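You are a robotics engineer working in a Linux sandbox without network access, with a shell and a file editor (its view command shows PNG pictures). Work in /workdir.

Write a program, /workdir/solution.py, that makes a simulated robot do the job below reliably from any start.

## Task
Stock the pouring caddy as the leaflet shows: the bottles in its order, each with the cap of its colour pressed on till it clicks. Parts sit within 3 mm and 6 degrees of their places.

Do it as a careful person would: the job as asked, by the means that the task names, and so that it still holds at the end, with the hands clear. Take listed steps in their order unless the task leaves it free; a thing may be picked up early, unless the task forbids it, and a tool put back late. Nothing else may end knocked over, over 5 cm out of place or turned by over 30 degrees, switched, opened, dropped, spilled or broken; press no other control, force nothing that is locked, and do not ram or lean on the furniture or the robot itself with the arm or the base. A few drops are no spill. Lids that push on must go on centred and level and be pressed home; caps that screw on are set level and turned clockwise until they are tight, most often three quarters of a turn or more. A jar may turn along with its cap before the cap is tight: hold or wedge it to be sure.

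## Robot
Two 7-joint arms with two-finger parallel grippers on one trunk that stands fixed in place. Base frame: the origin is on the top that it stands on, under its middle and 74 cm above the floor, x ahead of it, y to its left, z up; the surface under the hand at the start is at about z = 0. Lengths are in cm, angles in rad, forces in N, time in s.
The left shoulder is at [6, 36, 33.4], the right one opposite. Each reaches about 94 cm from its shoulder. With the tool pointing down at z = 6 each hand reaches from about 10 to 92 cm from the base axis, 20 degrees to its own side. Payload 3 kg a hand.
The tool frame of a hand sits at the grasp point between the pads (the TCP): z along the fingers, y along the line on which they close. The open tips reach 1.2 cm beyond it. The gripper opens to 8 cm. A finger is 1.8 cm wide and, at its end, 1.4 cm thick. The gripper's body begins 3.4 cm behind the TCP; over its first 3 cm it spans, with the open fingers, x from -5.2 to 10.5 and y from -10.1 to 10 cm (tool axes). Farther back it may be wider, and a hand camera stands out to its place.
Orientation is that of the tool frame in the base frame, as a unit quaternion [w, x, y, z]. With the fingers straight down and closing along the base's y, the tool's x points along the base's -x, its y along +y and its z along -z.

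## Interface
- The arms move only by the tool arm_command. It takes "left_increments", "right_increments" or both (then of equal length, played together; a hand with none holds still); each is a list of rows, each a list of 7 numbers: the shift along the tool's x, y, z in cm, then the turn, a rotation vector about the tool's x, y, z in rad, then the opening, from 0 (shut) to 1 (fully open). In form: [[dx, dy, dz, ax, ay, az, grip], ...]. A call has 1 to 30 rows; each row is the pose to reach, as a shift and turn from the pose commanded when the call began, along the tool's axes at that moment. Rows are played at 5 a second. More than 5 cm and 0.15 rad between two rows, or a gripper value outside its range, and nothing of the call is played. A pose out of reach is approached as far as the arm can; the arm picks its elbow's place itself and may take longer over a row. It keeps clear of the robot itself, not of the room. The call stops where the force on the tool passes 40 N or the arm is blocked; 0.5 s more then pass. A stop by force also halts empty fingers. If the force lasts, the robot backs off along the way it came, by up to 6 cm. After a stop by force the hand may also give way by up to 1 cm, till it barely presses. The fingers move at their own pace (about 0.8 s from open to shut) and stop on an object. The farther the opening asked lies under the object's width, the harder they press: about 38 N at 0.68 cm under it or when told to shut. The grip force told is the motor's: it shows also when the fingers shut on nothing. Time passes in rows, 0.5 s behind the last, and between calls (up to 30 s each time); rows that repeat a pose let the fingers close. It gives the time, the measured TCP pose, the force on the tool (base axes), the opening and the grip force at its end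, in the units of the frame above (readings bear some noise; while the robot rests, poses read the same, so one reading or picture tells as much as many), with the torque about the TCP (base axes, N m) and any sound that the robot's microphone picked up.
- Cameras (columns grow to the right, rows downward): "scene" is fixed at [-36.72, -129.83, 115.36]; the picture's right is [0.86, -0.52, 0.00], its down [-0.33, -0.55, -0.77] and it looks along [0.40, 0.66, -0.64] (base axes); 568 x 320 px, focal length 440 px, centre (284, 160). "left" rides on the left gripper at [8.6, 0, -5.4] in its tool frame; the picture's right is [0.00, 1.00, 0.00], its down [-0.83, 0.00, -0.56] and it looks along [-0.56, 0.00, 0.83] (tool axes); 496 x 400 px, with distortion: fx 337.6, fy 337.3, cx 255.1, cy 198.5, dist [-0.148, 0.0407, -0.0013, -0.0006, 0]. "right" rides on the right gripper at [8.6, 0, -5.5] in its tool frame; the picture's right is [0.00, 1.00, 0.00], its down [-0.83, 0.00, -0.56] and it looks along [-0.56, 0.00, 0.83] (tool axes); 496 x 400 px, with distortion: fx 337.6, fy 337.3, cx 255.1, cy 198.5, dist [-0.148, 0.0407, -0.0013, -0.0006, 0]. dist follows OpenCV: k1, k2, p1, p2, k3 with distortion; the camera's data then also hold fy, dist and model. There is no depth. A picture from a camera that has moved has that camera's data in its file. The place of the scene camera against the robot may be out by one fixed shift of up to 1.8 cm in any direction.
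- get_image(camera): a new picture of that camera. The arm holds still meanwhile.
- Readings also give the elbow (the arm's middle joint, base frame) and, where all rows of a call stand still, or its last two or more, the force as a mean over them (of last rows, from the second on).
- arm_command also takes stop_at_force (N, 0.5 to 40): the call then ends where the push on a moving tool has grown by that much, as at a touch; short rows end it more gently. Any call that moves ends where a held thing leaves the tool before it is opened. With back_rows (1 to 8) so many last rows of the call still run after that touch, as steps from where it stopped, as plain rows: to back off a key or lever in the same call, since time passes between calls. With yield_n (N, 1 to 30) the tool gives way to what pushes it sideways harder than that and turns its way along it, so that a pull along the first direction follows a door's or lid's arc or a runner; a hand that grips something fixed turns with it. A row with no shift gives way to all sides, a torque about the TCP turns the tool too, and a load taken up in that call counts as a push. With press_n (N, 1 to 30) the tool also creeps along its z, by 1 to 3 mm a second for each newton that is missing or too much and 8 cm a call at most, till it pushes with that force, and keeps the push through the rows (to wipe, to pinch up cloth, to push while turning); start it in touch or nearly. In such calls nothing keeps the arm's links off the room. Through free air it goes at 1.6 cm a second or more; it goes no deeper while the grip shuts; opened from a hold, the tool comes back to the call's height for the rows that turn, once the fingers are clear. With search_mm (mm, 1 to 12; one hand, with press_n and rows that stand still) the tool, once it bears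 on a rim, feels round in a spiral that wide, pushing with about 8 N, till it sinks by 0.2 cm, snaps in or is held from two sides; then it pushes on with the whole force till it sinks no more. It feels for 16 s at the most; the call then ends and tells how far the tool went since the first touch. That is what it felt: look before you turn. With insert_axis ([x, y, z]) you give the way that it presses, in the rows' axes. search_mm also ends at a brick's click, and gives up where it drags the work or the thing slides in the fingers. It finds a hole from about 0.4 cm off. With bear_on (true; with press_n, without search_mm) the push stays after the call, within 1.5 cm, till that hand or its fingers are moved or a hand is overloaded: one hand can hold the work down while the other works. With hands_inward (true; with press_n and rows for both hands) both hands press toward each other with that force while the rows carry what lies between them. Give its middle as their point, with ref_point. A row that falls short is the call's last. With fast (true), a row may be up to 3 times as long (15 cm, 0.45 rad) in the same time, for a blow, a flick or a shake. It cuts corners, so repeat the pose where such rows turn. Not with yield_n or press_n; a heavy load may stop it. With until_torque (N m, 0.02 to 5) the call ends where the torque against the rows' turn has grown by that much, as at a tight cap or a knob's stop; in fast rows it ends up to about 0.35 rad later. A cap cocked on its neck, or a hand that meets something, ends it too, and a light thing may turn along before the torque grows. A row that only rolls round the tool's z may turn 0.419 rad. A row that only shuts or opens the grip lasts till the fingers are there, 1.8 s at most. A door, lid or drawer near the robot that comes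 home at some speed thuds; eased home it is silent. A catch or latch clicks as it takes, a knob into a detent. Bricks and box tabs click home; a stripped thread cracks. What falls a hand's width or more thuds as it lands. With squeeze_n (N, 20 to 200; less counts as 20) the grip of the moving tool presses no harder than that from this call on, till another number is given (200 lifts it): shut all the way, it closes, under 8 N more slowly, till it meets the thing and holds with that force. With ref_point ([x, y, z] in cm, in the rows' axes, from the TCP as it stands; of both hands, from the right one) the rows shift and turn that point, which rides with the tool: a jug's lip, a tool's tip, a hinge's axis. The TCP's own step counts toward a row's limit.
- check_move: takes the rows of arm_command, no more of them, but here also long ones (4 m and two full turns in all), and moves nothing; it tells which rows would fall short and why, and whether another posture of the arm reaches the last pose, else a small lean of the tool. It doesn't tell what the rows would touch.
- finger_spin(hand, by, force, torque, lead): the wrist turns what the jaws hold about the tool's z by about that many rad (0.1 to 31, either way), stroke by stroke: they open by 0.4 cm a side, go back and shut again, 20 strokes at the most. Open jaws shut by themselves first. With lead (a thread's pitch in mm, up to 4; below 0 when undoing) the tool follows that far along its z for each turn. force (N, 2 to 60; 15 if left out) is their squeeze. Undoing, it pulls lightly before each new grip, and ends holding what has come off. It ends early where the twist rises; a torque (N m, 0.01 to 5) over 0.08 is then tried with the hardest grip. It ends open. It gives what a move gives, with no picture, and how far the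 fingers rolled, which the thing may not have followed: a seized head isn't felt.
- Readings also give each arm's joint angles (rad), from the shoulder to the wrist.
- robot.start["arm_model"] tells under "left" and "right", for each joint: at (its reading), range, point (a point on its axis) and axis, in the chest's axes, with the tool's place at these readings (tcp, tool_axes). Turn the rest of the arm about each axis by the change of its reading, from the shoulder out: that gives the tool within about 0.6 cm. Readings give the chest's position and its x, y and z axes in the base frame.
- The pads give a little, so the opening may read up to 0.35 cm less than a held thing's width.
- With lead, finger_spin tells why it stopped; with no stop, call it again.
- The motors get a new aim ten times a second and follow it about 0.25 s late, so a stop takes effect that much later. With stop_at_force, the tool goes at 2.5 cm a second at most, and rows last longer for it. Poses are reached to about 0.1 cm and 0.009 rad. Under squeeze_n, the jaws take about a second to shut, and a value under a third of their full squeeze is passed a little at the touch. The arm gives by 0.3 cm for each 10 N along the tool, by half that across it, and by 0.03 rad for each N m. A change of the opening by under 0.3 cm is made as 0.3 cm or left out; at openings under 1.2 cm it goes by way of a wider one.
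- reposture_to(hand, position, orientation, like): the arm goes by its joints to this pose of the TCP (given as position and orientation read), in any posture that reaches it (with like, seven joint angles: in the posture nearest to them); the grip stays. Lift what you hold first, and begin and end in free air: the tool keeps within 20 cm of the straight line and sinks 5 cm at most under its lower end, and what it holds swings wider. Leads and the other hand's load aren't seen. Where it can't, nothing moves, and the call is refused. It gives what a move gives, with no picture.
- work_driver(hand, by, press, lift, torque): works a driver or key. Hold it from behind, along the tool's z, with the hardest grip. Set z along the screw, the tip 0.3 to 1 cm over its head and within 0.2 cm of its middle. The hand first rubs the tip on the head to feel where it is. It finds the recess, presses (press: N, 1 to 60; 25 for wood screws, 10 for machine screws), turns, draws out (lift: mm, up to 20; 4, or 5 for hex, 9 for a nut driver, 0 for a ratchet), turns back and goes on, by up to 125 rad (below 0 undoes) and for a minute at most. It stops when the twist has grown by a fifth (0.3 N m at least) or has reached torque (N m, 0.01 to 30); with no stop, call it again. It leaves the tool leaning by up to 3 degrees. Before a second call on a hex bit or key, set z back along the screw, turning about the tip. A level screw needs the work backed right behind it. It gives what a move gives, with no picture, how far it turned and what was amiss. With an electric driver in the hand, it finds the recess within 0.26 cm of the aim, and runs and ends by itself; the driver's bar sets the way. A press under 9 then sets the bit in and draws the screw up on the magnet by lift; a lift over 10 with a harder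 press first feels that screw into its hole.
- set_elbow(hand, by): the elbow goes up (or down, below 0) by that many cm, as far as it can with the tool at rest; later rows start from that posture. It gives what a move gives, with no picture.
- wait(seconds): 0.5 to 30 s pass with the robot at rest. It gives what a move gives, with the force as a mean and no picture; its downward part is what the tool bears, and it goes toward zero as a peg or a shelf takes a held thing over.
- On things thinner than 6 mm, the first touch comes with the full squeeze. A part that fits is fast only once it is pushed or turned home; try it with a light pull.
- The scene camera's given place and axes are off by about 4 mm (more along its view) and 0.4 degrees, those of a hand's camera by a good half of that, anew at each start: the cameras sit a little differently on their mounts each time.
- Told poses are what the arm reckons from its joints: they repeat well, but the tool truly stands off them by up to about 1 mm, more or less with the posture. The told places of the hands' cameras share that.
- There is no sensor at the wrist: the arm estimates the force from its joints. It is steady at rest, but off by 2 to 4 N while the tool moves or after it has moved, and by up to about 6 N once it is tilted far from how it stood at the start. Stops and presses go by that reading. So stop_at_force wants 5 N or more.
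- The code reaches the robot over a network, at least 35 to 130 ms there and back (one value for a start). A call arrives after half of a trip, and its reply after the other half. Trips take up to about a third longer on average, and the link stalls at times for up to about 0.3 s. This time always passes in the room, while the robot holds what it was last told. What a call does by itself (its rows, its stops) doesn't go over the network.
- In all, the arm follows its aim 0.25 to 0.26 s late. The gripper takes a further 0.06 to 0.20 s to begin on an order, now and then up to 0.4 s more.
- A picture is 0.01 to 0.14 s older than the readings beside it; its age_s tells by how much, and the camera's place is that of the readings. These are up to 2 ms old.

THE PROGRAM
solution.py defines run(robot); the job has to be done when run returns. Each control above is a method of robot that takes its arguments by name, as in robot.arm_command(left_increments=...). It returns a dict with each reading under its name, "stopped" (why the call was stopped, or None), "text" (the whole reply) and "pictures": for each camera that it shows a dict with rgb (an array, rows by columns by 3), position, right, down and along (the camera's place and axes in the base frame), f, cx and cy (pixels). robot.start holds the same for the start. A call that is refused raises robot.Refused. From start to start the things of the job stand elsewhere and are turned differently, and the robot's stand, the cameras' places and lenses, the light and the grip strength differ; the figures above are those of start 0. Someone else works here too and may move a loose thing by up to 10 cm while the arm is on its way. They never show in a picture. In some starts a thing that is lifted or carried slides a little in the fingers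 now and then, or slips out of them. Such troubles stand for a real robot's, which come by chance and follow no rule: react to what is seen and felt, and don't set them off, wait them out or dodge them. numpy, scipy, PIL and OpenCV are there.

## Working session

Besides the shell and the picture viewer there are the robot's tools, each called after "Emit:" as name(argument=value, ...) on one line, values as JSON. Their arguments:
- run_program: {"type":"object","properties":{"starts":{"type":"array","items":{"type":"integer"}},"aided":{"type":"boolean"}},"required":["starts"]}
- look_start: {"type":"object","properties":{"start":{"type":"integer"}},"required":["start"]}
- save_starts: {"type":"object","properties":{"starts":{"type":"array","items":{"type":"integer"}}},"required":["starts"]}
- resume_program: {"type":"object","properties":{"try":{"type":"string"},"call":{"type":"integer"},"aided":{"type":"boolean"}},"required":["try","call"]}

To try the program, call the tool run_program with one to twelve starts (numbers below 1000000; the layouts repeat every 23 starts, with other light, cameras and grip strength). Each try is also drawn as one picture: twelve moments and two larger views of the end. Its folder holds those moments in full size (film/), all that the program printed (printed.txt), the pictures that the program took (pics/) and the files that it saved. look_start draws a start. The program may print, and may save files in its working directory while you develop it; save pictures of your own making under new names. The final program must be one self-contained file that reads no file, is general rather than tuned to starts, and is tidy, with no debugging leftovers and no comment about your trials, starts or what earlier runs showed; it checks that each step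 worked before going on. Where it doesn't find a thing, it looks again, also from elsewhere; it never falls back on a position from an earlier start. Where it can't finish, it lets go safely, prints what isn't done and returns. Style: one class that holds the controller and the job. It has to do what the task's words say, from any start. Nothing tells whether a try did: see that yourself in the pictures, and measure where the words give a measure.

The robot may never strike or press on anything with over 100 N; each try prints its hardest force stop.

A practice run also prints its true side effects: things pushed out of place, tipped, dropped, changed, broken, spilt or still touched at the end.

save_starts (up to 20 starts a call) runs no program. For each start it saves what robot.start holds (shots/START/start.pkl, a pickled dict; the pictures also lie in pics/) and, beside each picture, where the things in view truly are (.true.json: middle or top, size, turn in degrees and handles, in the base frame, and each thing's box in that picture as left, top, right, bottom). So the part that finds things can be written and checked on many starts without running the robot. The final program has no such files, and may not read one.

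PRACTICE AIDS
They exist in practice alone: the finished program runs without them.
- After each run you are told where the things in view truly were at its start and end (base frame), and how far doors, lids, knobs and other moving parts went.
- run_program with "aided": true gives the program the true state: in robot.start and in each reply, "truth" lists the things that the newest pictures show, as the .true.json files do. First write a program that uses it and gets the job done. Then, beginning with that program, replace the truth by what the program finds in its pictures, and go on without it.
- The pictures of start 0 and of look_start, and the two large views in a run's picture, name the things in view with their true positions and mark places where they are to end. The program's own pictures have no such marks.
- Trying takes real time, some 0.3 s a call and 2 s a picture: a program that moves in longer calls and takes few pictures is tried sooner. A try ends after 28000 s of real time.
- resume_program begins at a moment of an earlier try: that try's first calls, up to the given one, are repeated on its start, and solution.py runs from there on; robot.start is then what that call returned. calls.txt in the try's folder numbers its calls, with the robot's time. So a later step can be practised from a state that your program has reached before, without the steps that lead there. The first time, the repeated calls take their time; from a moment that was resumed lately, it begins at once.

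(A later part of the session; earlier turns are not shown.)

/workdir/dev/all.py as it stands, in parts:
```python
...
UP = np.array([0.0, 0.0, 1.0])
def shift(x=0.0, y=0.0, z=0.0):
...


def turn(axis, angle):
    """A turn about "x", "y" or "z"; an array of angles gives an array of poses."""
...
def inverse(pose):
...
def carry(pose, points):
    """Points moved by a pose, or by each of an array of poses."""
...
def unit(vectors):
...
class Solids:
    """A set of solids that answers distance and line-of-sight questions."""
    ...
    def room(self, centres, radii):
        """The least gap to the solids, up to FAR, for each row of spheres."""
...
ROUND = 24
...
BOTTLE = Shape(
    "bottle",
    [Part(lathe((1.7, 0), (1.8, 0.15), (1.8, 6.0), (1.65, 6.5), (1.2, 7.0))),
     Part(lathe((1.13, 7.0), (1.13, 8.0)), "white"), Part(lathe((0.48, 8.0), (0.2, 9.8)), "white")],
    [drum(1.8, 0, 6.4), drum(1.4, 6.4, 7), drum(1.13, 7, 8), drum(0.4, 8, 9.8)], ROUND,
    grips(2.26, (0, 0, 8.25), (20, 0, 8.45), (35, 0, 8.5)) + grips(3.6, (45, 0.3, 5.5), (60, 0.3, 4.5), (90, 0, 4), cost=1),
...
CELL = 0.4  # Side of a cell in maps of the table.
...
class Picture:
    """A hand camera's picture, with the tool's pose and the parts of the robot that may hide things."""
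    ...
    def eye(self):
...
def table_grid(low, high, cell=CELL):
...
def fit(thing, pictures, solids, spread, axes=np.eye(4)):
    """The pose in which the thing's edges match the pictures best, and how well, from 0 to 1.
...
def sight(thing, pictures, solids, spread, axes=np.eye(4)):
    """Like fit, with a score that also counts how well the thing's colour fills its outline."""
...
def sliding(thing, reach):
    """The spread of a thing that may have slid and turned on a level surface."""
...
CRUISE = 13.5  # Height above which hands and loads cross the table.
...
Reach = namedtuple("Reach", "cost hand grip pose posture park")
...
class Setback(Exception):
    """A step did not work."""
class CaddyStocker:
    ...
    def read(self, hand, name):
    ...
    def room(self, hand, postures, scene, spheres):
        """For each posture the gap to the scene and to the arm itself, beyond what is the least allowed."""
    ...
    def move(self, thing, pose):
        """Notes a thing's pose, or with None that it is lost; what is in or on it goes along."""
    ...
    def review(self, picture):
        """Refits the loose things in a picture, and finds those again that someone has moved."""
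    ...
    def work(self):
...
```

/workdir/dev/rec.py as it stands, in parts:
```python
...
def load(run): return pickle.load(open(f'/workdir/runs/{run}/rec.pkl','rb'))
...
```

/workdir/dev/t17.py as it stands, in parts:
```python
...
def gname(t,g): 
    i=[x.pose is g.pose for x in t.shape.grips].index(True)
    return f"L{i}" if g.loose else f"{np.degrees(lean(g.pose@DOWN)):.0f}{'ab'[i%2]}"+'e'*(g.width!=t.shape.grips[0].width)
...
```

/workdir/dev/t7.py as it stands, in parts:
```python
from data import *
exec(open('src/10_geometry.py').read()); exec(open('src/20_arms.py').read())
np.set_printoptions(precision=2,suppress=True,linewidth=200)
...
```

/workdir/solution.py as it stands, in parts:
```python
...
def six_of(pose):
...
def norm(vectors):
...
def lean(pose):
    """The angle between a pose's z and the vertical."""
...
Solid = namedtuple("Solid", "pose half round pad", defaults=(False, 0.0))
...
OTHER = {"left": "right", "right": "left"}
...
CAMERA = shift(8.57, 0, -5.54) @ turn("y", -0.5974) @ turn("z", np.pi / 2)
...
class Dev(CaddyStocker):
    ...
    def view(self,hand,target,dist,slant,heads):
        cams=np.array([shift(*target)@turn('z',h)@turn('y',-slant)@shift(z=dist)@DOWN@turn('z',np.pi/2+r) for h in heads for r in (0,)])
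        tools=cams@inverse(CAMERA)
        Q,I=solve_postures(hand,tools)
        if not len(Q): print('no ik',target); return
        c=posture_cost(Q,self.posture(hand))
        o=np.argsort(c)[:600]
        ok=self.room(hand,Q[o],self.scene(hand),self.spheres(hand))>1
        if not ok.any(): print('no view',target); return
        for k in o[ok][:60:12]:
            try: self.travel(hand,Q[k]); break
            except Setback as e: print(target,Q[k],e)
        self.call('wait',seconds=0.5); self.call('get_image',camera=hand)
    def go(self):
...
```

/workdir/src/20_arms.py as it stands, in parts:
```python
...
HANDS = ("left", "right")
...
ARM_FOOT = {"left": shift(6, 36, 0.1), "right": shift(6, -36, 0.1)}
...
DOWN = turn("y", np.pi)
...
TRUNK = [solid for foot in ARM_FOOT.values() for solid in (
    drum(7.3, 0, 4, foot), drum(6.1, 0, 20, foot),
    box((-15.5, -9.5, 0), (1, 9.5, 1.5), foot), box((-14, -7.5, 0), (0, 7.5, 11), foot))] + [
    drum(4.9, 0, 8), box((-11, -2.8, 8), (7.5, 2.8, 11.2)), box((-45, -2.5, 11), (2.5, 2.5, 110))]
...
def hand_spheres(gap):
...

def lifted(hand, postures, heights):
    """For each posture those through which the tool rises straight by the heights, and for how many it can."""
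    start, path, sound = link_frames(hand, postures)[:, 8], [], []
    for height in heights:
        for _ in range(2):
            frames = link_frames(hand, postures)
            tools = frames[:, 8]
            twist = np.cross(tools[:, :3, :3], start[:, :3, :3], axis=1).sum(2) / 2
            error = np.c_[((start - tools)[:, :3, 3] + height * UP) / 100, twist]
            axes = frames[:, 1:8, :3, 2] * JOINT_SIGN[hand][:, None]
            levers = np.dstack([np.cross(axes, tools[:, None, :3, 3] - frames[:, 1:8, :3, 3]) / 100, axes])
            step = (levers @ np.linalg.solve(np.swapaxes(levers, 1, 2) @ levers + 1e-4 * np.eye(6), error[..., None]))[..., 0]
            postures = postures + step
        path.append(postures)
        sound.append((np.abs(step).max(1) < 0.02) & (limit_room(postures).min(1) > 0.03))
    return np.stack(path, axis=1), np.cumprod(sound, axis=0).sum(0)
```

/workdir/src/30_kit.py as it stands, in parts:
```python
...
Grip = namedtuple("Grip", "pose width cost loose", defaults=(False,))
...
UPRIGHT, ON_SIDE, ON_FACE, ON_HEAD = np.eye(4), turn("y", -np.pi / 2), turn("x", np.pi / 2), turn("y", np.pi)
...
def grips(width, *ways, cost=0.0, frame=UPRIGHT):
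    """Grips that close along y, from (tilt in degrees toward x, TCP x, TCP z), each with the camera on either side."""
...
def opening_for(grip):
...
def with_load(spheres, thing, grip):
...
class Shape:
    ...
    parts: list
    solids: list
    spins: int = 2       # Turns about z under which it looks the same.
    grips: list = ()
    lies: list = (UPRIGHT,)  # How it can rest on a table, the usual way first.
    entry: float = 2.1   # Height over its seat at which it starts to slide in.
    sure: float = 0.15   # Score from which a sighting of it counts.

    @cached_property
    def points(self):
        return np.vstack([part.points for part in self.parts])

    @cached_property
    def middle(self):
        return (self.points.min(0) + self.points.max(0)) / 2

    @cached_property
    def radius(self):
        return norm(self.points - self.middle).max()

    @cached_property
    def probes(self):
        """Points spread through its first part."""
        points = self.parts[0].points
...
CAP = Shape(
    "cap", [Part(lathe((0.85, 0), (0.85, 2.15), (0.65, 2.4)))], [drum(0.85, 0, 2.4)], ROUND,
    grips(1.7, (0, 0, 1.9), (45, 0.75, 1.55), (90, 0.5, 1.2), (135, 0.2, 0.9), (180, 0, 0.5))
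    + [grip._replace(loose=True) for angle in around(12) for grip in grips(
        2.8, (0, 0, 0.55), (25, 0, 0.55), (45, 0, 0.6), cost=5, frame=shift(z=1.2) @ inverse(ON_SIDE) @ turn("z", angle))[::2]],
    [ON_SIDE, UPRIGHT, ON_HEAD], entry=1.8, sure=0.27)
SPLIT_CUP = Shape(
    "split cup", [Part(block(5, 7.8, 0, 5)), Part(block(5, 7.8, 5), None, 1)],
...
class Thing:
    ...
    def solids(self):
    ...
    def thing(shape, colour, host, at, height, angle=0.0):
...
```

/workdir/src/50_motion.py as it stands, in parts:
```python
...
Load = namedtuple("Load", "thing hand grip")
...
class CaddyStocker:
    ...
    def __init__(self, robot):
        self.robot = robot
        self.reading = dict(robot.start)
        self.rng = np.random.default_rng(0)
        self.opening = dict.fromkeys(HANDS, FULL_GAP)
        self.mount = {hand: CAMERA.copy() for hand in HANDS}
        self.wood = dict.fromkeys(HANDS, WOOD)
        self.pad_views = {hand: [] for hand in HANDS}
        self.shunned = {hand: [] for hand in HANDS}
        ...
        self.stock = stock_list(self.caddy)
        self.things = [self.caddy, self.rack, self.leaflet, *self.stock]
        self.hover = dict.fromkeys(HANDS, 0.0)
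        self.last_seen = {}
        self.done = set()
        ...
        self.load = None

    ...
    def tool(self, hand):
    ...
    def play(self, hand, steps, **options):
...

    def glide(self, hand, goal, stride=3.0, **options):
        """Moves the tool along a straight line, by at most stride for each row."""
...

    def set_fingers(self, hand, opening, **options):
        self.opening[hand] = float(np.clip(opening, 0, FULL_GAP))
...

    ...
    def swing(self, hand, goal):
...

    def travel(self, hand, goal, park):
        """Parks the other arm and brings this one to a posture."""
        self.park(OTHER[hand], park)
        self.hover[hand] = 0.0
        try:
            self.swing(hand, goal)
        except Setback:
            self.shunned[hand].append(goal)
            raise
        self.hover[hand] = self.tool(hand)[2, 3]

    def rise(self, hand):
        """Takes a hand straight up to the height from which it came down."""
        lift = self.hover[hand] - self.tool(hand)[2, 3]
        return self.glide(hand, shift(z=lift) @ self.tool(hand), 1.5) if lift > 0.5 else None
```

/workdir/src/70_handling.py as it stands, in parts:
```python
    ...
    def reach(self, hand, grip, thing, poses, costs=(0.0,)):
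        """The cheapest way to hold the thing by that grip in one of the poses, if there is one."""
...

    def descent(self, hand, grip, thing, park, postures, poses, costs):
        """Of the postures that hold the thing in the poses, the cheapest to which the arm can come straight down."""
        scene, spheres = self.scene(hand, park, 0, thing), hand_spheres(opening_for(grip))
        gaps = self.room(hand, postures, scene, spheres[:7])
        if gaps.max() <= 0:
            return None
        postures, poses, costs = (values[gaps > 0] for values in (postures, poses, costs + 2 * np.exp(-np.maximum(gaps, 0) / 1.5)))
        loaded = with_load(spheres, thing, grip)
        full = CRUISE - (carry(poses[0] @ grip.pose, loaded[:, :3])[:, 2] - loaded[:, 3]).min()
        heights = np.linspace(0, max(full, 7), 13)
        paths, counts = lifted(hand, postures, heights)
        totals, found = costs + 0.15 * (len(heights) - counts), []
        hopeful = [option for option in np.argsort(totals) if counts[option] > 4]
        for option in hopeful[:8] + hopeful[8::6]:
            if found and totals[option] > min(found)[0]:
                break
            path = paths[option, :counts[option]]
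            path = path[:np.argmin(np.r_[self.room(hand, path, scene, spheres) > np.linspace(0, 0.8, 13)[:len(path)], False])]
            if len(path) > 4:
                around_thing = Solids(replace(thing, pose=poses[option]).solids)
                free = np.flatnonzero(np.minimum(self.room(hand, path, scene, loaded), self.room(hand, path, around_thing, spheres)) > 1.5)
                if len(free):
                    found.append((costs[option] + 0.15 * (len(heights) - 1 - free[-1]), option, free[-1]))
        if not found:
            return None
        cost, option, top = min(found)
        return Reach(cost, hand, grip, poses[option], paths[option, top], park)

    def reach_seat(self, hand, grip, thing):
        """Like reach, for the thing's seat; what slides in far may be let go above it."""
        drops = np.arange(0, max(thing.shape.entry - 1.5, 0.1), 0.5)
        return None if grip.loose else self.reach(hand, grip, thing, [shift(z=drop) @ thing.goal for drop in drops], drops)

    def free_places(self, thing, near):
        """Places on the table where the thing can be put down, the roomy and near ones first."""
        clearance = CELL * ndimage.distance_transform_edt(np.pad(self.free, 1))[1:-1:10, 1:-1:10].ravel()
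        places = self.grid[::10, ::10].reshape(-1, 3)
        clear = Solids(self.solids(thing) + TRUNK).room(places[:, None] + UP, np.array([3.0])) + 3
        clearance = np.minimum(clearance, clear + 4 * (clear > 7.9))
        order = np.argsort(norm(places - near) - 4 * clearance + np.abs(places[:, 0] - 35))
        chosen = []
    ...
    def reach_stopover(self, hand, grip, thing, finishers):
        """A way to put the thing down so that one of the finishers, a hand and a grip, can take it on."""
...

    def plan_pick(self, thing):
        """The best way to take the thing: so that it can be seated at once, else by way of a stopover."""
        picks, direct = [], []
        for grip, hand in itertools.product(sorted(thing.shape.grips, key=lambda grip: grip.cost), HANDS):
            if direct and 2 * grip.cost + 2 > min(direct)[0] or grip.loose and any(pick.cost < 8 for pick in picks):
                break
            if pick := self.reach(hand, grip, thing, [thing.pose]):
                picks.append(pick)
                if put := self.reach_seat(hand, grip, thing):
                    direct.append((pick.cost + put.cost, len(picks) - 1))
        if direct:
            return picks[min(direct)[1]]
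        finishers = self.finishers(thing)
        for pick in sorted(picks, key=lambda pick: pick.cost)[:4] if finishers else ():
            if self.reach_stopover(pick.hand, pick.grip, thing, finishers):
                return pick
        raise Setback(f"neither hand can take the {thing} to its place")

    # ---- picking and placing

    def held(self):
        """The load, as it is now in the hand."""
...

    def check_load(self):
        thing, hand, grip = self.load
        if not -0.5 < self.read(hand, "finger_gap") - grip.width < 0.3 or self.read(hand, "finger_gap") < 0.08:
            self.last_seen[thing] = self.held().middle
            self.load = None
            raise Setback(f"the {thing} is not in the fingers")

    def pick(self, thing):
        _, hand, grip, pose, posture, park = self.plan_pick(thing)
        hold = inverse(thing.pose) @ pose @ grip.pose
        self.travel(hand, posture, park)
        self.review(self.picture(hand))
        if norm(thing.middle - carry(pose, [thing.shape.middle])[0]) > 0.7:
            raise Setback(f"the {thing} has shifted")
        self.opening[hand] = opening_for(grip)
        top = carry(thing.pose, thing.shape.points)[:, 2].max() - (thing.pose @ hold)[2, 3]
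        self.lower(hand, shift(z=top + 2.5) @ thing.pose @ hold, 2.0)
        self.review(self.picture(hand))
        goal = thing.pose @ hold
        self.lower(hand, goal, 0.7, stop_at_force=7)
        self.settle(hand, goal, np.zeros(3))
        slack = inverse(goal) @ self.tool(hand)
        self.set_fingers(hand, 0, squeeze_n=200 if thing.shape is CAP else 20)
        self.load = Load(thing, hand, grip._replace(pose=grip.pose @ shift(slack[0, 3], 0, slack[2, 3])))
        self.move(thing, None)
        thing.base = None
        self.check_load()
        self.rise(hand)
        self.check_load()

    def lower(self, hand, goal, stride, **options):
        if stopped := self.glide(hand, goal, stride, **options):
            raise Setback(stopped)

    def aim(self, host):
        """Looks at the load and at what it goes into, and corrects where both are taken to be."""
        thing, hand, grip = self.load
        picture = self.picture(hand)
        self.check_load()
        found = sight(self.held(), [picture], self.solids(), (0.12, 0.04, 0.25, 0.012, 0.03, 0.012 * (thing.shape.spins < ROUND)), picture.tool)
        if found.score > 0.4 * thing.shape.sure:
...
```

```bash
cd /workdir && export OMP_NUM_THREADS=1 OPENBLAS_NUM_THREADS=1 && python3 - <<'E'
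p='src/20_arms.py'; s=open(p).read()
s=s.replace('''def lifted(hand, postures, heights):
    """For each posture those through which the tool rises straight by the heights, and for how many it can."""''','''def shifted(hand, postures, offsets):
    """For each posture those through which the tool shifts by the offsets in turn, and how many it can follow."""''')
s=s.replace("    for height in heights:\n        for _ in range(2):","    for offset in offsets:\n        for _ in range(2):").replace("+ height * UP) / 100","+ offset) / 100")
open(p,'w').write(s)

p='src/30_kit.py'; s=open(p).read()
a=s.index("    grips(1.7, (0, 0, 1.9)"); b=s.index("SPLIT_CUP = Shape")
s=s[:a]+"""    grips(1.7, (0, 0, 1.9), (45, 0.75, 1.55), (90, 0.5, 1.2), (135, 0.2, 0.9), (180, 0, 0.5)),
    [ON_SIDE, UPRIGHT, ON_HEAD], entry=1.8, sure=0.27)
"""+s[b:]
s=s.replace('''    @cached_property
    def probes(self):
        """Points spread''','''    @cached_property
    def clearing(self):
        """How far a hand goes straight up from it, or with it, before it may go sideways."""
        return max(self.entry, 1.8) + 0.8

    @cached_property
    def probes(self):
        """Points spread''')
open(p,'w').write(s)

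p='src/70_handling.py'; s=open(p).read()
a=s.index("    def descent(self"); b=s.index("    def reach_seat(")
s=s[:a]+'''    def descent(self, hand, grip, thing, park, postures, poses, costs):
        """Of the postures that hold the thing in the poses, the cheapest to which the arm can come down."""
        scene, spheres = self.scene(hand, park, 0, thing), hand_spheres(opening_for(grip))
        gaps = self.room(hand, postures, scene, spheres[:7])
        if gaps.max() <= 0:
            return None
        postures, poses, costs = (values[gaps > 0] for values in (postures, poses, costs + 2 * np.exp(-np.maximum(gaps, 0) / 1.5)))
        loaded, tools = with_load(spheres, thing, grip), poses @ grip.pose
        full = CRUISE - (carry(tools[0], loaded[:, :3])[:, 2] - loaded[:, 3]).min()
        heights = np.linspace(0, max(full, 7), 13)
        beyond = np.maximum(heights - thing.shape.clearing, 0)
        outward = unit((tools - ARM_FOOT[hand])[:, :3, 3] * (1, 1, 0))
        for extra, slant in enumerate((0 * outward, -tools[:, :3, 2] * (1, 1, 0), outward, 2 * outward - 0.5 * UP, np.eye(3)[0] + 0 * outward)):
            paths, counts = shifted(hand, postures, heights[:, None, None] * UP + beyond[:, None, None] * slant)
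            totals, found = costs + 0.15 * (len(heights) - counts), []
            hopeful = [option for option in np.argsort(totals) if counts[option] > 4]
            for option in hopeful[:8] + hopeful[8::6]:
                if found and totals[option] > min(found)[0]:
                    break
                path = paths[option, :counts[option]]
                gaps = np.where(beyond[:len(path)] > 0, self.room(hand, path, scene, loaded), self.room(hand, path, scene, spheres))
                path = path[:np.argmin(np.r_[gaps > np.linspace(0, 0.8, 13)[:len(path)], False])]
                if len(path) > 4:
                    to_thing = self.room(hand, path, Solids(replace(thing, pose=poses[option]).solids), spheres)
                    free = np.flatnonzero((np.minimum(gaps[:len(path)], to_thing) > 1.5) & (beyond[:len(path)] > 0))
                    if len(free):
                        found.append((costs[option] + 0.15 * (len(heights) - 1 - free[-1]), option, free[-1]))
            if found:
                cost, option, top = min(found)
                return Reach(cost + min(extra, 1), hand, grip, poses[option], paths[option, top], park)
        return None

    def loose_grips(self, cap):
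        """Ways to snatch a cap out of a corner, whichever way it lies."""
        yaws, tilts, offsets = self.rng.uniform((0, 0, -0.5), (2 * np.pi, 0.87, 0.5), (1500, 3)).T
        tools = shift(*cap.middle + 0.6 * UP) @ turn("z", yaws) @ turn("y", tilts) @ DOWN
        tools[:, :3, 3] += offsets[:, None] * unit(tools[:, :3, 0] * (1, 1, 0))
        spheres = hand_spheres(3.7)
        gaps = Solids(TRUNK + self.room_solids + self.solids(cap)).room(carry(tools, spheres[:, :3]), spheres[:, 3])
        return [Grip(inverse(cap.pose) @ tool, 2.8, 5, True) for tool in tools[gaps > min(0.5 * gaps.max(), 1)][:25]]

'''+s[b:]
a=s.index("    def plan_pick(self"); b=s.index("    # ---- picking and placing")
s=s[:a]+'''    def plan_pick(self, thing):
        """The best way to take the thing: so that it can be seated at once, else by way of a stopover."""
        picks, direct = [], []
        for grip, hand in itertools.product(sorted(thing.shape.grips, key=lambda grip: grip.cost), HANDS):
            if direct and 2 * grip.cost + 2 > min(direct)[0]:
                break
            if pick := self.reach(hand, grip, thing, [thing.pose]):
                picks.append(pick)
                if put := self.reach_seat(hand, grip, thing):
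                    direct.append((pick.cost + put.cost, len(picks) - 1))
        if direct:
            return picks[min(direct)[1]]
        if thing.shape is CAP and all(pick.cost > 9 for pick in picks):
            picks += filter(None, (self.reach(hand, grip, thing, [thing.pose]) for grip in self.loose_grips(thing) for hand in HANDS))
        finishers = self.finishers(thing)
        for pick in sorted(picks, key=lambda pick: pick.cost)[:4] if finishers else ():
            if self.reach_stopover(pick.hand, pick.grip, thing, finishers):
                return pick
        raise Setback(f"neither hand can take the {thing} to its place")

'''+s[b:]
open(p,'w').write(s)
p='dev/t17.py'; s=open(p).read()
s=s.replace("    i=[x.pose","    if g.loose: return 'L'\n    i=[x.pose")
open(p,'w').write(s)
E
cd dev; (timeout 550 python3 t17.py 0 2 3 4 5 6 7 8 10 11 > /tmp/a.txt 2>&1 &  timeout 550 python3 t17.py 9 12 13 14 15 17 18 19 20 21 22 > /tmp/b.txt 2>&1; wait); cat /tmp/a.txt /tmp/b.txt
```

```text
0 22 recap:FAIL(8 fin) yecap:rL/6>l45b/4 pucap:lL/7>l45b/4 orcap:rL/7>l45b/4
2 16 orcap:lL/6>l45b/4
3 23 recap:lL/6>l45b/4 pucap:rL/7>l45b/4
4 19 grcap:rL/6>l45b/5 pucap:rL/7>r45b/5 blcap:rL/7>r45b/5
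5 27 recap:rL/7>l45b/6 yecap:rL/6>l45b/4
6 20 pucap:rL/7>r45b/4 blcap:lL/6>r45b/4
7 24 yecap:lL/7>l45b/4 orcap:rL/7>r45b/4 blcap:lL/8>r45b/4
8 16 recap:rL/6>l45b/4
10 16 orcap:rL/7>l45b/6
11 18 grcap:rL/8>l45b/4 recap:lL/7>l45b/4 blcap:rL/6>r45b/4
9 17 grcap:lL/7>l45b/4 recap:rL/7>l45b/5 yecap:lL/6>l45b/4
12 26 recap:FAIL(8 fin) yecap:lL/8>l45b/4 pucap:rL/6>l45b/6 orcap:rL/7>r45b/4
13 10 
14 29 grbot:FAIL(18 fin) blcap:rL/6>r45b/4
15 15 blcap:lL/7>l45b/4
17 22 yecap:rL/7>r45b/4 pucap:rL/7>r45b/4 orcap:lL/6>l45b/4
18 21 recap:rL/6>l45b/4 pucap:lL/7>l45b/4
19 22 recap:FAIL(8 fin) yecap:lL/7>l45b/4
20 28 recap:rL/7>l45b/4 yecap:rL/7>l45b/4 pucap:rL/6>r45b/4
21 21 grcap:rL/6>l45b/5 recap:lL/7>l45b/4 pucap:lL/7>l45b/4
22 25 recap:lL/8>l45b/4 yecap:lL/9>l45b/4 blcap:lL/8>r45b/5
```

```bash
cd /workdir && df -h . | tail -1; du -sh runs; ls runs | tail -5; ls runs/011*/ runs/011*/pics | head -40; head -12 runs/011*/calls.txt; python3 - <<'E'
import sys; sys.path.insert(0,'dev')
from rec import *
import glob
L=load(glob.glob('/workdir/runs/011*')[0].split('/')[-1])
for n,k,r in L[:8]:
    if isinstance(r,dict): print(n,[x for x in r.keys()], r.get('text'))
print(L[0][2]['truth'])
E
```

```text
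/dev/vda        252G  2.1G   80G   3% /
509M	runs
009_start20
009_start21
009_start22
010_start0
011_start0
runs/011_start0/:
calls.txt
film
film.png
pics
printed.txt
rec.pkl
solution.py

runs/011_start0/pics:
000_left.json
000_left.png
000_right.json
000_right.png
000_scene.json
000_scene.png
016_right.json
016_right.png
021_right.json
021_right.png
029_right.json
029_right.png
036_right.json
036_right.png
039_right.json
039_right.png
047_right.json
047_right.png
054_right.json
054_right.png
059_right.json
059_right.png
067_right.json
067_right.png
078_right.json
078_right.png
083_right.json
083_right.png
092_left.json
092_left.png
1 1.6 s arm_command
2 2.8 s arm_command
3 4.1 s arm_command
4 4.9 s arm_command
5 8.5 s reposture_to
6 10.3 s reposture_to
7 12.8 s reposture_to
8 14.8 s reposture_to
9 16.7 s reposture_to
10 18.6 s reposture_to
11 20.0 s reposture_to
12 21.1 s wait
start ['stopped', 'text', 'clock', 'left_position', 'left_orientation', 'left_wrist_force', 'left_torque', 'left_finger_gap', 'left_finger_force', 'left_joint angles', 'left_elbow', 'right_position', 'right_orientation', 'right_wrist_force', 'right_torque', 'right_finger_gap', 'right_finger_force', 'right_joint angles', 'right_elbow', 'chest position', 'chest axes', 'truth', 'pictures', 'arm_model'] clock: 0.0
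left_position: [53.43, -2.84, 25.36]
left_orientation: [0.0, -0.001, 1.0, 0.0]
left_wrist_force: [0.0, 0.0, 0.0]
left_torque: [0.0, 0.0, 0.0]
left_finger_gap: 8.0
left_finger_force: 0.1
left_joint angles: [0.618, 0.272, 0.073, 1.918, -0.024, 0.951, 0.703]
left_elbow: [19.0, 26.0, 61.59]
right_position: [45.95, -46.97, 30.12]
right_orientation: [-0.001, 0.0, 1.0, 0.0]
right_wrist_force: [0.0, 0.0, 0.0]
right_torque: [0.0, 0.0, 0.0]
right_finger_gap: 8.0
right_finger_force: 0.1
right_joint angles: [-0.267, -0.367, -0.002, 2.543, -0.002, 0.969, -0.267]
right_elbow: [2.49, -35.1, 65.9]
chest position: [-0.01, -0.01, 33.41]
chest axes: [[1.0, 0.0004, 0.0], [-0.0004, 1.0, 0.0], [0.0, 0.0, 1.0]]
arm_command ['stopped', 'text', 'clock', 'left_position', 'left_orientation', 'left_wrist_force', 'left_torque', 'left_finger_gap', 'left_finger_force', 'left_joint angles', 'left_elbow', 'right_position', 'right_orientation', 'right_wrist_force', 'right_torque', 'right_finger_gap', 'right_finger_force', 'right_joint angles', 'right_elbow', "left joints allow a turn about the tool's z of", 'chest position', 'chest axes', 'truth', 'pictures'] clock: 1.6
left_position: [53.4, -2.86, 39.06]
left_orientation: [0.0, -0.001, 1.0, -0.001]
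left_wrist_force: [0.9, -0.1, 0.8]
left_torque: [0.0, 0.14, -0.06]
left_finger_gap: 8.0
left_finger_force: 0.2
left_joint angles: [0.607, 0.166, 0.086, 1.705, -0.014, 1.271, 0.698]
left_elbow: [16.5, 27.8, 63.21]
right_position: [45.95, -46.96, 30.12]
right_orientation: [-0.001, 0.0, 1.0, 0.0]
right_wrist_force: [-0.1, -0.3, 0.3]
right_torque: [0.03, -0.01, 0.0]
right_finger_gap: 8.0
right_finger_force: 0.2
right_joint angles: [-0.265, -0.367, -0.002, 2.541, -0.002, 0.969, -0.267]
right_elbow: [2.49, -35.1, 65.9]
left joints allow a turn about the tool's z of: [4.363, -1.396]
chest position: [-0.01, -0.01, 33.41]
chest axes: [[1.0, 0.0, 0.0], [0.0, 1.0, 0.0], [0.0, 0.0, 1.0]]
arm_command ['stopped', 'text', 'clock', 'left_position', 'left_orientation', 'left_wrist_force', 'left_torque', 'left_finger_gap', 'left_finger_force', 'left_joint angles', 'left_elbow', 'right_position', 'right_orientation', 'right_wrist_force', 'right_torque', 'right_finger_gap', 'right_finger_force', 'right_joint angles', 'right_elbow', "left joints allow a turn about the tool's z of", 'chest position', 'chest axes', 'truth', 'pictures'] clock: 2.8
left_position: [45.98, -2.84, 38.88]
left_orientation: [0.002, -0.001, 1.0, -0.001]
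left_wrist_force: [1.1, -0.9, 0.9]
left_torque: [0.17, 0.07, 0.04]
left_finger_gap: 8.0
left_finger_force: 0.0
left_joint angles: [0.644, -0.009, 0.127, 1.932, 0.0, 1.216, 0.773]
left_elbow: [11.73, 30.39, 65.1]
right_position: [45.95, -46.97, 30.11]
right_orientation: [-0.001, 0.0, 1.0, 0.0]
right_wrist_force: [-0.3, -0.4, -0.2]
right_torque: [0.05, -0.04, 0.01]
right_finger_gap: 8.0
right_finger_force: 0.1
right_joint angles: [-0.265, -0.367, -0.002, 2.541, -0.002, 0.969, -0.267]
right_elbow: [2.49, -35.1, 65.9]
left joints allow a turn about the tool's z of: [4.363, -1.222]
chest position: [-0.01, -0.01, 33.41]
chest axes: [[1.0, 0.0, 0.0], [0.0, 1.0, 0.0], [0.0, 0.0, 1.0]]
arm_command ['stopped', 'text', 'clock', 'left_position', 'left_orientation', 'left_wrist_force', 'left_torque', 'left_finger_gap', 'left_finger_force', 'left_joint angles', 'left_elbow', 'right_position', 'right_orientation', 'right_wrist_force', 'right_torque', 'right_finger_gap', 'right_finger_force', 'right_joint angles', 'right_elbow', "right joints allow a turn about the tool's z of", 'chest position', 'chest axes', 'truth', 'pictures'] clock: 4.1
left_position: [46.03, -2.84, 38.9]
left_orientation: [0.0, -0.001, 1.0, -0.001]
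left_wrist_force: [0.9, -0.8, 1.0]
left_torque: [0.06, 0.02, 0.02]
left_finger_gap: 8.0
left_finger_force: 0.1
left_joint angles: [0.642, -0.007, 0.127, 1.929, 0.002, 1.218, 0.771]
left_elbow: [11.8, 30.38, 65.09]
right_position: [45.9, -46.93, 39.01]
right_orientation: [-0.001, 0.0, 1.0, 0.0]
right_wrist_force: [-0.9, -0.3, -2.1]
right_torque: [0.07, -0.15, -0.16]
right_finger_gap: 8.0
right_finger_force: 0.1
right_joint angles: [-0.262, -0.449, -0.005, 2.377, -0.003, 1.213, -0.265]
right_elbow: [-0.09, -34.41, 65.49]
right joints allow a turn about the tool's z of: [3.316, -4.363]
chest position: [-0.01, -0.01, 33.41]
chest axes: [[1.0, 0.0, 0.0], [0.0, 1.0, 0.0], [0.0, 0.0, 1.0]]
arm_command ['stopped', 'text', 'clock', 'left_position', 'left_orientation', 'left_wrist_force', 'left_torque', 'left_finger_gap', 'left_finger_force', 'left_joint angles', 'left_elbow', 'right_position', 'right_orientation', 'right_wrist_force', 'right_torque', 'right_finger_gap', 'right_finger_force', 'right_joint angles', 'right_elbow', "right joints allow a turn about the tool's z of", 'chest position', 'chest axes', 'truth', 'pictures'] clock: 4.9
left_position: [46.03, -2.84, 38.9]
left_orientation: [0.0, -0.001, 1.0, -0.001]
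left_wrist_force: [0.8, -0.6, 0.9]
left_torque: [0.05, 0.02, -0.01]
left_finger_gap: 8.0
left_finger_force: 0.0
left_joint angles: [0.642, -0.007, 0.127, 1.929, 0.002, 1.218, 0.771]
left_elbow: [11.8, 30.38, 65.09]
right_position: [45.98, -47.03, 38.99]
right_orientation: [-0.001, 0.0, 1.0, 0.0]
right_wrist_force: [-1.3, 0.2, -1.6]
right_torque: [0.01, -0.19, -0.13]
right_finger_gap: 8.0
right_finger_force: 0.1
right_joint angles: [-0.262, -0.443, -0.005, 2.374, -0.003, 1.213, -0.267]
right_elbow: [0.09, -34.49, 65.52]
right joints allow a turn about the tool's z of: [3.316, -4.363]
chest position: [-0.01, -0.01, 33.41]
chest axes: [[1.0, 0.0, 0.0], [0.0, 1.0, 0.0], [0.0, 0.0, 1.0]]
reposture_to ['stopped', 'text', 'clock', 'left_position', 'left_orientation', 'left_wrist_force', 'left_torque', 'left_finger_gap', 'left_finger_force', 'left_joint angles', 'left_elbow', 'right_position', 'right_orientation', 'right_wrist_force', 'right_torque', 'right_finger_gap', 'right_finger_force', 'right_joint angles', 'right_elbow', 'chest position', 'chest axes', 'truth', 'pictures'] clock: 8.5
left_position: [42.75, 43.0, 87.42]
left_orientation: [0.479, 0.12, 0.831, 0.255]
left_wrist_force: [-0.5, -0.7, -1.1]
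left_torque: [-0.24, 0.23, 0.11]
left_finger_gap: 8.0
left_finger_force: 0.2
left_joint angles: [-0.173, -0.724, 0.03, 1.798, -0.213, 0.942, -0.408]
left_elbow: [-8.52, 33.17, 62.51]
right_position: [45.97, -47.02, 38.99]
right_orientation: [-0.001, 0.0, 1.0, 0.0]
right_wrist_force: [-1.2, 0.1, -1.7]
right_torque: [0.03, -0.18, -0.11]
right_finger_gap: 8.0
right_finger_force: 0.1
right_joint angles: [-0.262, -0.445, -0.005, 2.375, -0.003, 1.213, -0.267]
right_elbow: [0.09, -34.49, 65.52]
chest position: [-0.01, -0.01, 33.41]
chest axes: [[1.0, 0.0, 0.0], [0.0, 1.0, 0.0], [0.0, 0.0, 1.0]]
reposture_to ['stopped', 'text', 'clock', 'left_position', 'left_orientation', 'left_wrist_force', 'left_torque', 'left_finger_gap', 'left_finger_force', 'left_joint angles', 'left_elbow', 'right_position', 'right_orientation', 'right_wrist_force', 'right_torque', 'right_finger_gap', 'right_finger_force', 'right_joint angles', 'right_elbow', 'chest position', 'chest axes', 'truth', 'pictures'] clock: 10.3
left_position: [43.03, 70.57, 66.56]
left_orientation: [0.192, -0.046, 0.955, 0.22]
left_wrist_force: [-1.6, -1.2, -1.1]
left_torque: [-0.01, -0.07, 0.08]
left_finger_gap: 8.0
left_finger_force: 0.0
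left_joint angles: [-0.745, -0.412, 0.021, 1.85, -0.099, 1.121, -0.613]
left_elbow: [2.41, 32.4, 65.68]
right_position: [45.99, -47.0, 39.0]
right_orientation: [-0.001, 0.0, 1.0, 0.0]
right_wrist_force: [-1.3, -0.3, -1.5]
right_torque: [0.08, -0.18, -0.12]
right_finger_gap: 8.0
right_finger_force: 0.1
right_joint angles: [-0.262, -0.445, -0.005, 2.375, -0.003, 1.213, -0.265]
right_elbow: [0.13, -34.4, 65.5]
chest position: [-0.01, 0.0, 33.41]
chest axes: [[1.0, 0.0001, 0.0], [-0.0001, 1.0, 0.0], [0.0, 0.0, 1.0]]
reposture_to ['stopped', 'text', 'clock', 'left_position', 'left_orientation', 'left_wrist_force', 'left_torque', 'left_finger_gap', 'left_finger_force', 'left_joint angles', 'left_elbow', 'right_position', 'right_orientation', 'right_wrist_force', 'right_torque', 'right_finger_gap', 'right_finger_force', 'right_joint angles', 'right_elbow', 'chest position', 'chest axes', 'truth', 'pictures'] clock: 12.8
left_position: [20.49, 87.96, 44.57]
left_orientation: [0.011, -0.246, 0.969, 0.019]
left_wrist_force: [-0.1, -1.0, 0.6]
left_torque: [0.11, -0.01, 0.04]
left_finger_gap: 8.0
left_finger_force: 0.0
left_joint angles: [-1.278, -0.103, -0.021, 1.906, -0.002, 1.293, -0.799]
left_elbow: [7.3, 40.8, 65.69]
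right_position: [45.96, -47.04, 39.0]
right_orientation: [-0.001, 0.0, 1.0, 0.0]
right_wrist_force: [-1.2, -0.3, -1.6]
right_torque: [0.08, -0.19, -0.13]
right_finger_gap: 8.0
right_finger_force: 0.1
right_joint angles: [-0.262, -0.445, -0.005, 2.375, -0.003, 1.213, -0.267]
right_elbow: [-0.01, -34.52, 65.5]
chest position: [-0.01, -0.01, 33.41]
chest axes: [[1.0, 0.0, 0.0], [0.0, 1.0, 0.0], [0.0, 0.0, 1.0]]
[{'name': 'pouring caddy', 'centre': [30.7, -13.7, 2.1], 'size': [35.6, 15.0, 4.2], 'yaw': -90.0, 'tilt': 0, 'foot_top_z': [0.0, 4.2]}, {'name': 'red paint bottle', 'centre': [39.9, 11.0, 4.9], 'size': [3.6, 3.6, 9.8], 'yaw': 43.0, 'tilt': 0, 'foot_top_z': [0.0, 9.8]}, {'name': 'orange paint bottle', 'centre': [15.9, 25.6, 4.9], 'size': [3.6, 3.6, 9.8], 'yaw': 33.0, 'tilt': 0, 'foot_top_z': [0.0, 9.8]}, {'name': 'yellow paint bottle', 'centre': [11.2, -7.7, 4.9], 'size': [3.6, 3.6, 9.8], 'yaw': 166.0, 'tilt': 0, 'foot_top_z': [0.0, 9.8]}, {'name': 'blue paint bottle', 'centre': [50.0, 13.9, 4.9], 'size': [3.6, 3.6, 9.8], 'yaw': -147.0, 'tilt': 0, 'foot_top_z': [0.0, 9.8]}, {'name': 'purple paint bottle', 'centre': [46.5, 5.3, 4.9], 'size': [3.6, 3.6, 9.8], 'yaw': -58.0, 'tilt': 0, 'foot_top_z': [0.0, 9.8]}, {'name': 'split cup', 'centre': [36.5, -40.5, 2.5], 'size': [7.8, 5.0, 5.0], 'yaw': -97.0, 'tilt': 0, 'foot_top_z': [0.0, 5.0]}, {'name': 'cup divider', 'centre': [46.3, -6.3, 3.8], 'size': [0.3, 4.3, 6.6], 'yaw': -92.0, 'tilt': 0, 'foot_top_z': [0.5, 7.1]}, {'name': 'paint stirrer', 'centre': [46.0, -16.1, 6.3], 'size': [1.8, 0.3, 11.5], 'yaw': -2.0, 'tilt': 2, 'foot_top_z': [0.5, 12.0]}, {'name': 'cup divider', 'centre': [46.2, -11.3, 3.8], 'size': [0.3, 4.3, 6.6], 'yaw': -92.0, 'tilt': 0, 'foot_top_z': [0.5, 7.1]}, {'name': 'paint stirrer', 'centre': [45.9, -21.1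, 6.3], 'size': [1.8, 0.3, 11.5], 'yaw': -2.0, 'tilt': 2, 'foot_top_z': [0.5, 12.0]}, {'name': 'measuring cup', 'centre': [22.9, -36.1, 2.4], 'size': [3.8, 3.8, 4.8], 'yaw': 179.0, 'tilt': 0, 'foot_top_z': [0.0, 4.8]}, {'name': 'flower strainer', 'centre': [36.5, -51.3, 2.7], 'size': [4.8, 4.8, 5.3], 'yaw': 116.0, 'tilt': 0, 'foot_top_z': [0.0, 5.3]}, {'name': 'small black canvas', 'centre': [49.7, -40.7, 0.9], 'size': [5.0, 5.0, 1.8], 'yaw': 44.0, 'tilt': 0, 'foot_top_z': [0.0, 1.8]}, {'name': 'red spout cap', 'centre': [17.6, -36.5, 0.9], 'size': [1.7, 1.7, 2.4], 'yaw': -107.0, 'tilt': 90, 'foot_top_z': [0.0, 1.7]}, {'name': 'orange spout cap', 'centre': [45.7, -26.6, 0.9], 'size': [1.7, 1.7, 2.4], 'yaw': -130.0, 'tilt': 90, 'foot_top_z': [0.0, 1.7]}]
```

```bash
cd /workdir && python3 - <<'E'
p='src/50_motion.py'; s=open(p).read()
s=s.replace("        self.hover = dict.fromkeys(HANDS, 0.0)\n","        self.way_out = {}\n")
a=s.index("    def glide("); b=s.index("    def set_fingers(")
s=s[:a]+'''    def glide(self, hand, *goals, stride=3.0, **options):
        """Moves the tool along straight lines through the goals, by at most stride for each row."""
        rows, start = [np.zeros(6)], inverse(self.tool(hand))
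        for goal in goals:
            way = six_of(start @ goal) - rows[-1]
            count = int(max(norm(way[:3]) / stride, norm(way[3:]) / 0.1)) + 1
            rows += list(rows[-1] + np.linspace(0, way, min(count, 30 // len(goals)) + 1)[1:])
        return self.play(hand, rows[1:], **options)

'''+s[b:]
a=s.index("    def travel(")
s=s[:a]+'''    def travel(self, hand, goal, park):
        """Parks the other arm and brings this one to a posture."""
        self.park(OTHER[hand], park)
        try:
            self.swing(hand, goal)
        except Setback:
            self.shunned[hand].append(goal)
            raise

    def come_down(self, hand, goal, height):
        """Brings a hand to that height over the goal and notes the way back."""
        self.way_out.setdefault(hand, (goal[2, 3] + height, self.tool(hand)[:3, 3]))
        if stopped := self.glide(hand, shift(z=height) @ goal, stride=1.5):
            raise Setback(stopped)

    def rise(self, hand):
        """Takes a hand back the way it came down: straight up, then to where it began."""
        if hand in self.way_out:
            (level, start), tool = self.way_out.pop(hand), self.tool(hand)
            self.glide(hand, shift(z=max(level - tool[2, 3], 0)) @ tool, shift(*start - tool[:3, 3]) @ tool, stride=1.2)

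'''
open(p,'w').write(s)

p='src/70_handling.py'; s=open(p).read()
a=s.index("    def check_load(self")
s=s[:a]+'''    def check_load(self):
        thing, hand, grip = self.load
        if not max(grip.width - (1.5 if grip.loose else 0.5), 0.08) < self.read(hand, "finger_gap") < grip.width + 0.3:
            self.last_seen[thing] = self.held().middle
            self.load = None
            raise Setback(f"the {thing} is not in the fingers")

    def pick(self, thing):
        _, hand, grip, pose, posture, park = self.plan_pick(thing)
        hold = inverse(thing.pose) @ pose @ grip.pose
        self.travel(hand, posture, park)
        self.review(self.picture(hand))
        if norm(thing.middle - carry(pose, [thing.shape.middle])[0]) > 0.7:
            raise Setback(f"the {thing} has shifted")
        self.opening[hand] = opening_for(grip)
        self.come_down(hand, thing.pose @ hold, thing.shape.clearing)
        self.review(self.picture(hand))
        goal = thing.pose @ hold
        if stopped := self.glide(hand, shift(z=thing.shape.clearing - 0.5) @ goal, goal, stride=0.7, stop_at_force=7):
            raise Setback(stopped)
        self.settle(hand, goal, np.zeros(3))
        slack = inverse(goal) @ self.tool(hand)
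        self.set_fingers(hand, 0, squeeze_n=200 if thing.shape is CAP else 20)
        self.load = Load(thing, hand, grip._replace(pose=grip.pose @ shift(slack[0, 3], 0, slack[2, 3])))
        self.move(thing, None)
        thing.base = None
        self.check_load()
        self.rise(hand)
        self.check_load()

    def aim(self, host):
        """Looks at the load and at what it goes into, and corrects where both are taken to be."""
        thing, hand, grip = self.load
        picture = self.picture(hand)
        self.check_load()
        found = sight(self.held(), [picture], self.solids(), (0.12, 0.04, 0.25, 0.012, 0.03, 0.012 * (thing.shape.spins < ROUND)), picture.tool)
        if found.score > 0.4 * thing.shape.sure and not grip.loose:
            self.load = Load(thing, hand, grip._replace(pose=inverse(found.pose) @ picture.tool))
        self.review(picture)
        if host and host.base:
            spread = np.add(sliding(host, 0.1), (0, 0, 0.05, 0, 0, 0))
            self.move(host, fit(host, [picture], self.solids(host) + self.held().solids, spread).pose)

    def place(self, put, host):
        """Brings the load down as planned, into the host or onto the table, and lets go."""
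        thing, hand, _ = self.load
        local = inverse(host.pose) @ put.pose if host else put.pose
        entry = thing.shape.entry - (put.pose - thing.goal)[2, 3] if host else 0
        self.travel(hand, put.posture, put.park)
        for height in (thing.shape.clearing, entry + 0.35):
            self.aim(host)
            pose = host.pose @ local if host else local
            self.come_down(hand, pose @ self.load.grip.pose, height)
        self.settle(hand, shift(z=height) @ pose @ self.load.grip.pose, inverse(self.load.grip.pose)[:3, 3])
        self.glide(hand, shift(z=pose[2, 3] - self.held().pose[2, 3] - 0.1) @ self.tool(hand), stride=0.4, stop_at_force=7)
        self.check_load()
        down = (-self.tool(hand)[2, :3]).tolist()
        if host and self.held().pose[2, 3] - pose[2, 3] > min(0.8, entry / 2):
            self.play(hand, np.zeros((2, 6)), press_n=8, search_mm=4, insert_axis=down)
            self.check_load()
        if self.held().pose[2, 3] - pose[2, 3] > max(0.4, min(0.8, entry / 2)):
            raise Setback(f"the {thing} does not go in")
        if host and thing.shape is CAP:
            self.glide(hand, shift(z=-1.5) @ self.tool(hand), stride=0.15, stop_at_force=25)
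            self.glide(hand, shift(z=0.3) @ self.tool(hand))
        self.set_fingers(hand, opening_for(self.load.grip))
        self.load = None
        thing.pose, thing.base = thing.goal if host else pose, host
        self.rise(hand)

    def deliver(self):
        thing, hand, grip = self.load
        if put := self.reach_seat(hand, grip, thing):
            self.place(put, thing.host)
            return
        put = self.reach_stopover(hand, grip, thing, self.finishers(thing))
        if not put:
            raise Setback(f"there is no place for the {thing}")
        self.place(put, None)

'''
open(p,'w').write(s)
E
cat > dev/hook.py <<'E'


# ==== DEV HOOK (not in the final build)
import pickle as _pickle, time as _time, traceback as _tb, base64 as _b64, zlib as _zlib
np.set_printoptions(precision=2, suppress=True, linewidth=220)
_NAMES = {"caddy": "pouring caddy", "split cup": "split cup", "divider": "cup divider", "stirrer": "paint stirrer",
          "measuring cup": "measuring cup", "strainer": "flower strainer", "canvas": "small black canvas"}


class _Recorder:
    def __init__(self, robot, first=0):
        self._r, self.log, self.n = robot, [], first
        self.Refused, self.start = robot.Refused, robot.start
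        self.log.append(("start", {}, self.slim(robot.start)))
        self.truth = robot.start.get("truth")
        self.first = first

    @staticmethod
    def slim(r):
        r = dict(r)
        if r.get("pictures"):
            r["pictures"] = {c: {k: v for k, v in p.items() if k != "rgb"} for c, p in r["pictures"].items()}
        return r

    def __getattr__(self, name):
        def f(**kw):
            self.n += 1
            try:
                r = getattr(self._r, name)(**kw)
            except self._r.Refused as e:
                self.log.append((name, kw, str(e))); print(f"  [{self.n}] REFUSED", name, str(e)[:150])
                raise
            self.log.append((name, kw, self.slim(r)))
            if r.get("truth") is not None: self.truth = r["truth"]
            if r.get("stopped"): print(f"  [{self.n}] STOP {name}: {r['stopped']}")
            for line in (r.get("text") or "").split("\n"):
                if line and not line.startswith(("clock", "left", "right", "chest")) and name != "get_image" and "stopped" not in line[:10].lower(): print(f"  [{self.n}] TEXT {line[:200]}")
            return r
        return f


class _Dev(CaddyStocker):
    notes, states, t0 = [], {}, _time.time()

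    def say(self, *a):
        print(f"  [{self.robot.n}]", *a)

    def true_of(self, thing, near):
        name = _NAMES.get(thing.shape.name) or f"{thing.colour} {'paint bottle' if thing.shape is BOTTLE else 'spout cap'}"
        T = [t for t in self.robot.truth or [] if t["name"] == name]
        return min(T, key=lambda t: norm(np.array(t["centre"]) - near), default=None)

    def err(self, thing):
        if thing is None or thing.pose is None: return ""
        t = self.true_of(thing, thing.middle)
        return f"{thing} err {thing.middle - t['centre']} tilt {t['tilt']}" if t else ""

    def plain(self):
        index = lambda t: None if t is None else self.things.index(t)
        return dict(things=[(t.pose, index(t.base)) for t in self.things], mount={h: m.copy() for h, m in self.mount.items()},
                    load=self.load and (index(self.load.thing), self.load.hand, tuple(self.load.grip)), wood=dict(self.wood))

    def picture(self, hand):
        p = super().picture(hand)
        self.notes.append((self.robot.n, self.plain()))
        return p

    def plan_pick(self, thing):
        t = _time.process_time(); r = super().plan_pick(thing)
        self.say(f"pick {thing} {thing.middle} {r.hand} lean {np.degrees(lean(r.pose @ r.grip.pose @ DOWN)):.0f} w{r.grip.width} cost {r.cost:.1f} q{r.posture} cpu {_time.process_time() - t:.1f}")
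        return r

    def settle(self, hand, goal, point):
        n = self.robot.n; super().settle(hand, goal, point)
        self.say(f"settle x{self.robot.n - n} miss {(carry(goal, [point]) - carry(self.tool(hand), [point]))[0]} rot {six_of(inverse(goal) @ self.tool(hand))[3:] * 57.3}", self.err(self.current) if not self.load else "")

    def aim(self, host):
        g = self.load.grip.pose; h = host and host.pose
        super().aim(host)
        d = six_of(inverse(self.load.grip.pose) @ g)
        self.say(f"aim gap {self.read(self.load.hand, 'finger_gap'):.2f} dgrip {d[:3]} {d[3:] * 57.3} dhost {host and (host.pose - h)[:3, 3]}", self.err(self.held()), self.err(host))

    def place(self, put, host):
        self.say(f"put {'seat' if host else 'stopover'} {put.pose[:3, 3]} cost {put.cost:.1f} q{put.posture}")
        super().place(put, host)

    def set_fingers(self, hand, opening, **options):
        if self.load and opening > 0:
            self.say(f"release at {self.held().pose[:3, 3] - self.load.thing.goal[:3, 3]} F {self.read(hand, 'wrist_force')}")
        super().set_fingers(hand, opening, **options)

    def is_seated(self, thing, pictures):
        r = super().is_seated(thing, pictures)
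        self.say("seated", r, thing.pose is not None and six_of(inverse(thing.goal) @ thing.pose) * (1, 1, 1, 57.3, 57.3, 57.3), self.err(thing))
        return r

    def step(self, thing):
        self.current = thing
        if not self.load:
            st = self.plain(); index = self.things.index
            st.update(reading={k: v for k, v in self.reading.items() if k not in ("pictures", "truth")}, opening=dict(self.opening), done=[index(t) for t in self.done],
                      last_seen={index(t): v for t, v in self.last_seen.items()}, room=[tuple(s) for s in self.room_solids], grid=(self.grid[0, 0], self.grid[-1, -1]), free=np.packbits(self.free),
                      data={k: v for k, v in self.pad_views["left"][0].data.items() if k != "rgb"}, thing=index(thing))
            self.states[self.robot.n] = st
        print(f"== [{self.robot.n}] t={self.reading['clock']:.0f} real={_time.time() - self.t0:.0f} {thing}")
        super().step(thing)

    def restore(self, st):
        T = self.things
        for t, (pose, base) in zip(T, st["things"]): t.pose, t.base = pose, None if base is None else T[base]
        self.mount, self.wood, self.opening = st["mount"], st["wood"], st["opening"]
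        self.reading = {**st["reading"], **self.reading}
        self.done, self.last_seen = {T[i] for i in st["done"]}, {T[i]: v for i, v in st["last_seen"].items()}
        self.room_solids = [Solid(*s) for s in st["room"]]
        self.grid = table_grid(st["grid"][0], st["grid"][1] + CELL / 2)
        self.free = np.unpackbits(st["free"])[:self.grid[..., 0].size].reshape(self.grid.shape[:2]).astype(bool)
        view = Picture({**st["data"], "rgb": np.zeros((400, 496, 3), np.uint8)}, "left", np.eye(4), CAMERA, [])
        self.pad_views = {h: [view] * 5 for h in HANDS}

    def start_up(self):
        if not _STATE: super().start_up()

    def survey(self):
        if _STATE: return self.restore(_STATE)
        super().survey()
        print("survey: missing", [str(t) for t in self.things if t.pose is None], "caddy", self.caddy.middle)

    def put_in(self, thing):
        i = self.stock.index(thing)
        if thing in self.done or _STATE and i + 3 < _STATE["thing"]: return
        if _ONLY is None or i in _ONLY: super().put_in(thing)


def run(robot):
    r = _Recorder(robot, _FIRST)
    c = _Dev(r)
    try:
        c.work()
    except Exception:
        _tb.print_exc(file=__import__("sys").stdout)
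    print(f"END calls {r.n} t={c.reading['clock']:.0f} real={_time.time() - c.t0:.0f} cpu={_time.process_time():.0f}")
    _pickle.dump(dict(log=r.log, first=r.first, notes=c.notes, states=c.states), open("rec.pkl", "wb"))


E
cat > dev/build.py <<'E'
"usage: build.py final | dev [only=0,1,2] [resume=RUN:CALL]"
import sys,glob,pickle,base64,zlib
src=''.join(open(f).read() for f in sorted(glob.glob('/workdir/src/[0-9]*.py')))
if sys.argv[1]=='dev':
    o=dict(a.split('=') for a in sys.argv[2:]); src+=open('/workdir/dev/hook.py').read()
    src+=f"_ONLY = {eval('['+o['only']+']') if 'only' in o else None}\n"
    if 'resume' in o:
        run,call=o['resume'].split(':'); st=pickle.load(open(f'/workdir/runs/{run}/rec.pkl','rb'))['states'][int(call)]
        src+=f"_FIRST = {call}\n_STATE = _pickle.loads(_zlib.decompress(_b64.b64decode({base64.b64encode(zlib.compress(pickle.dumps(st)))!r})))\n"
    else: src+="_FIRST, _STATE = 0, None\n"
compile(src,'s','exec'); open('/workdir/solution.py','w').write(src); print(len(src.split('\n')),'lines')
E
python3 dev/build.py dev only=0,1,2,6,7,8,12,13,14,15,16,17,18,19
```

```text
1543 lines
```

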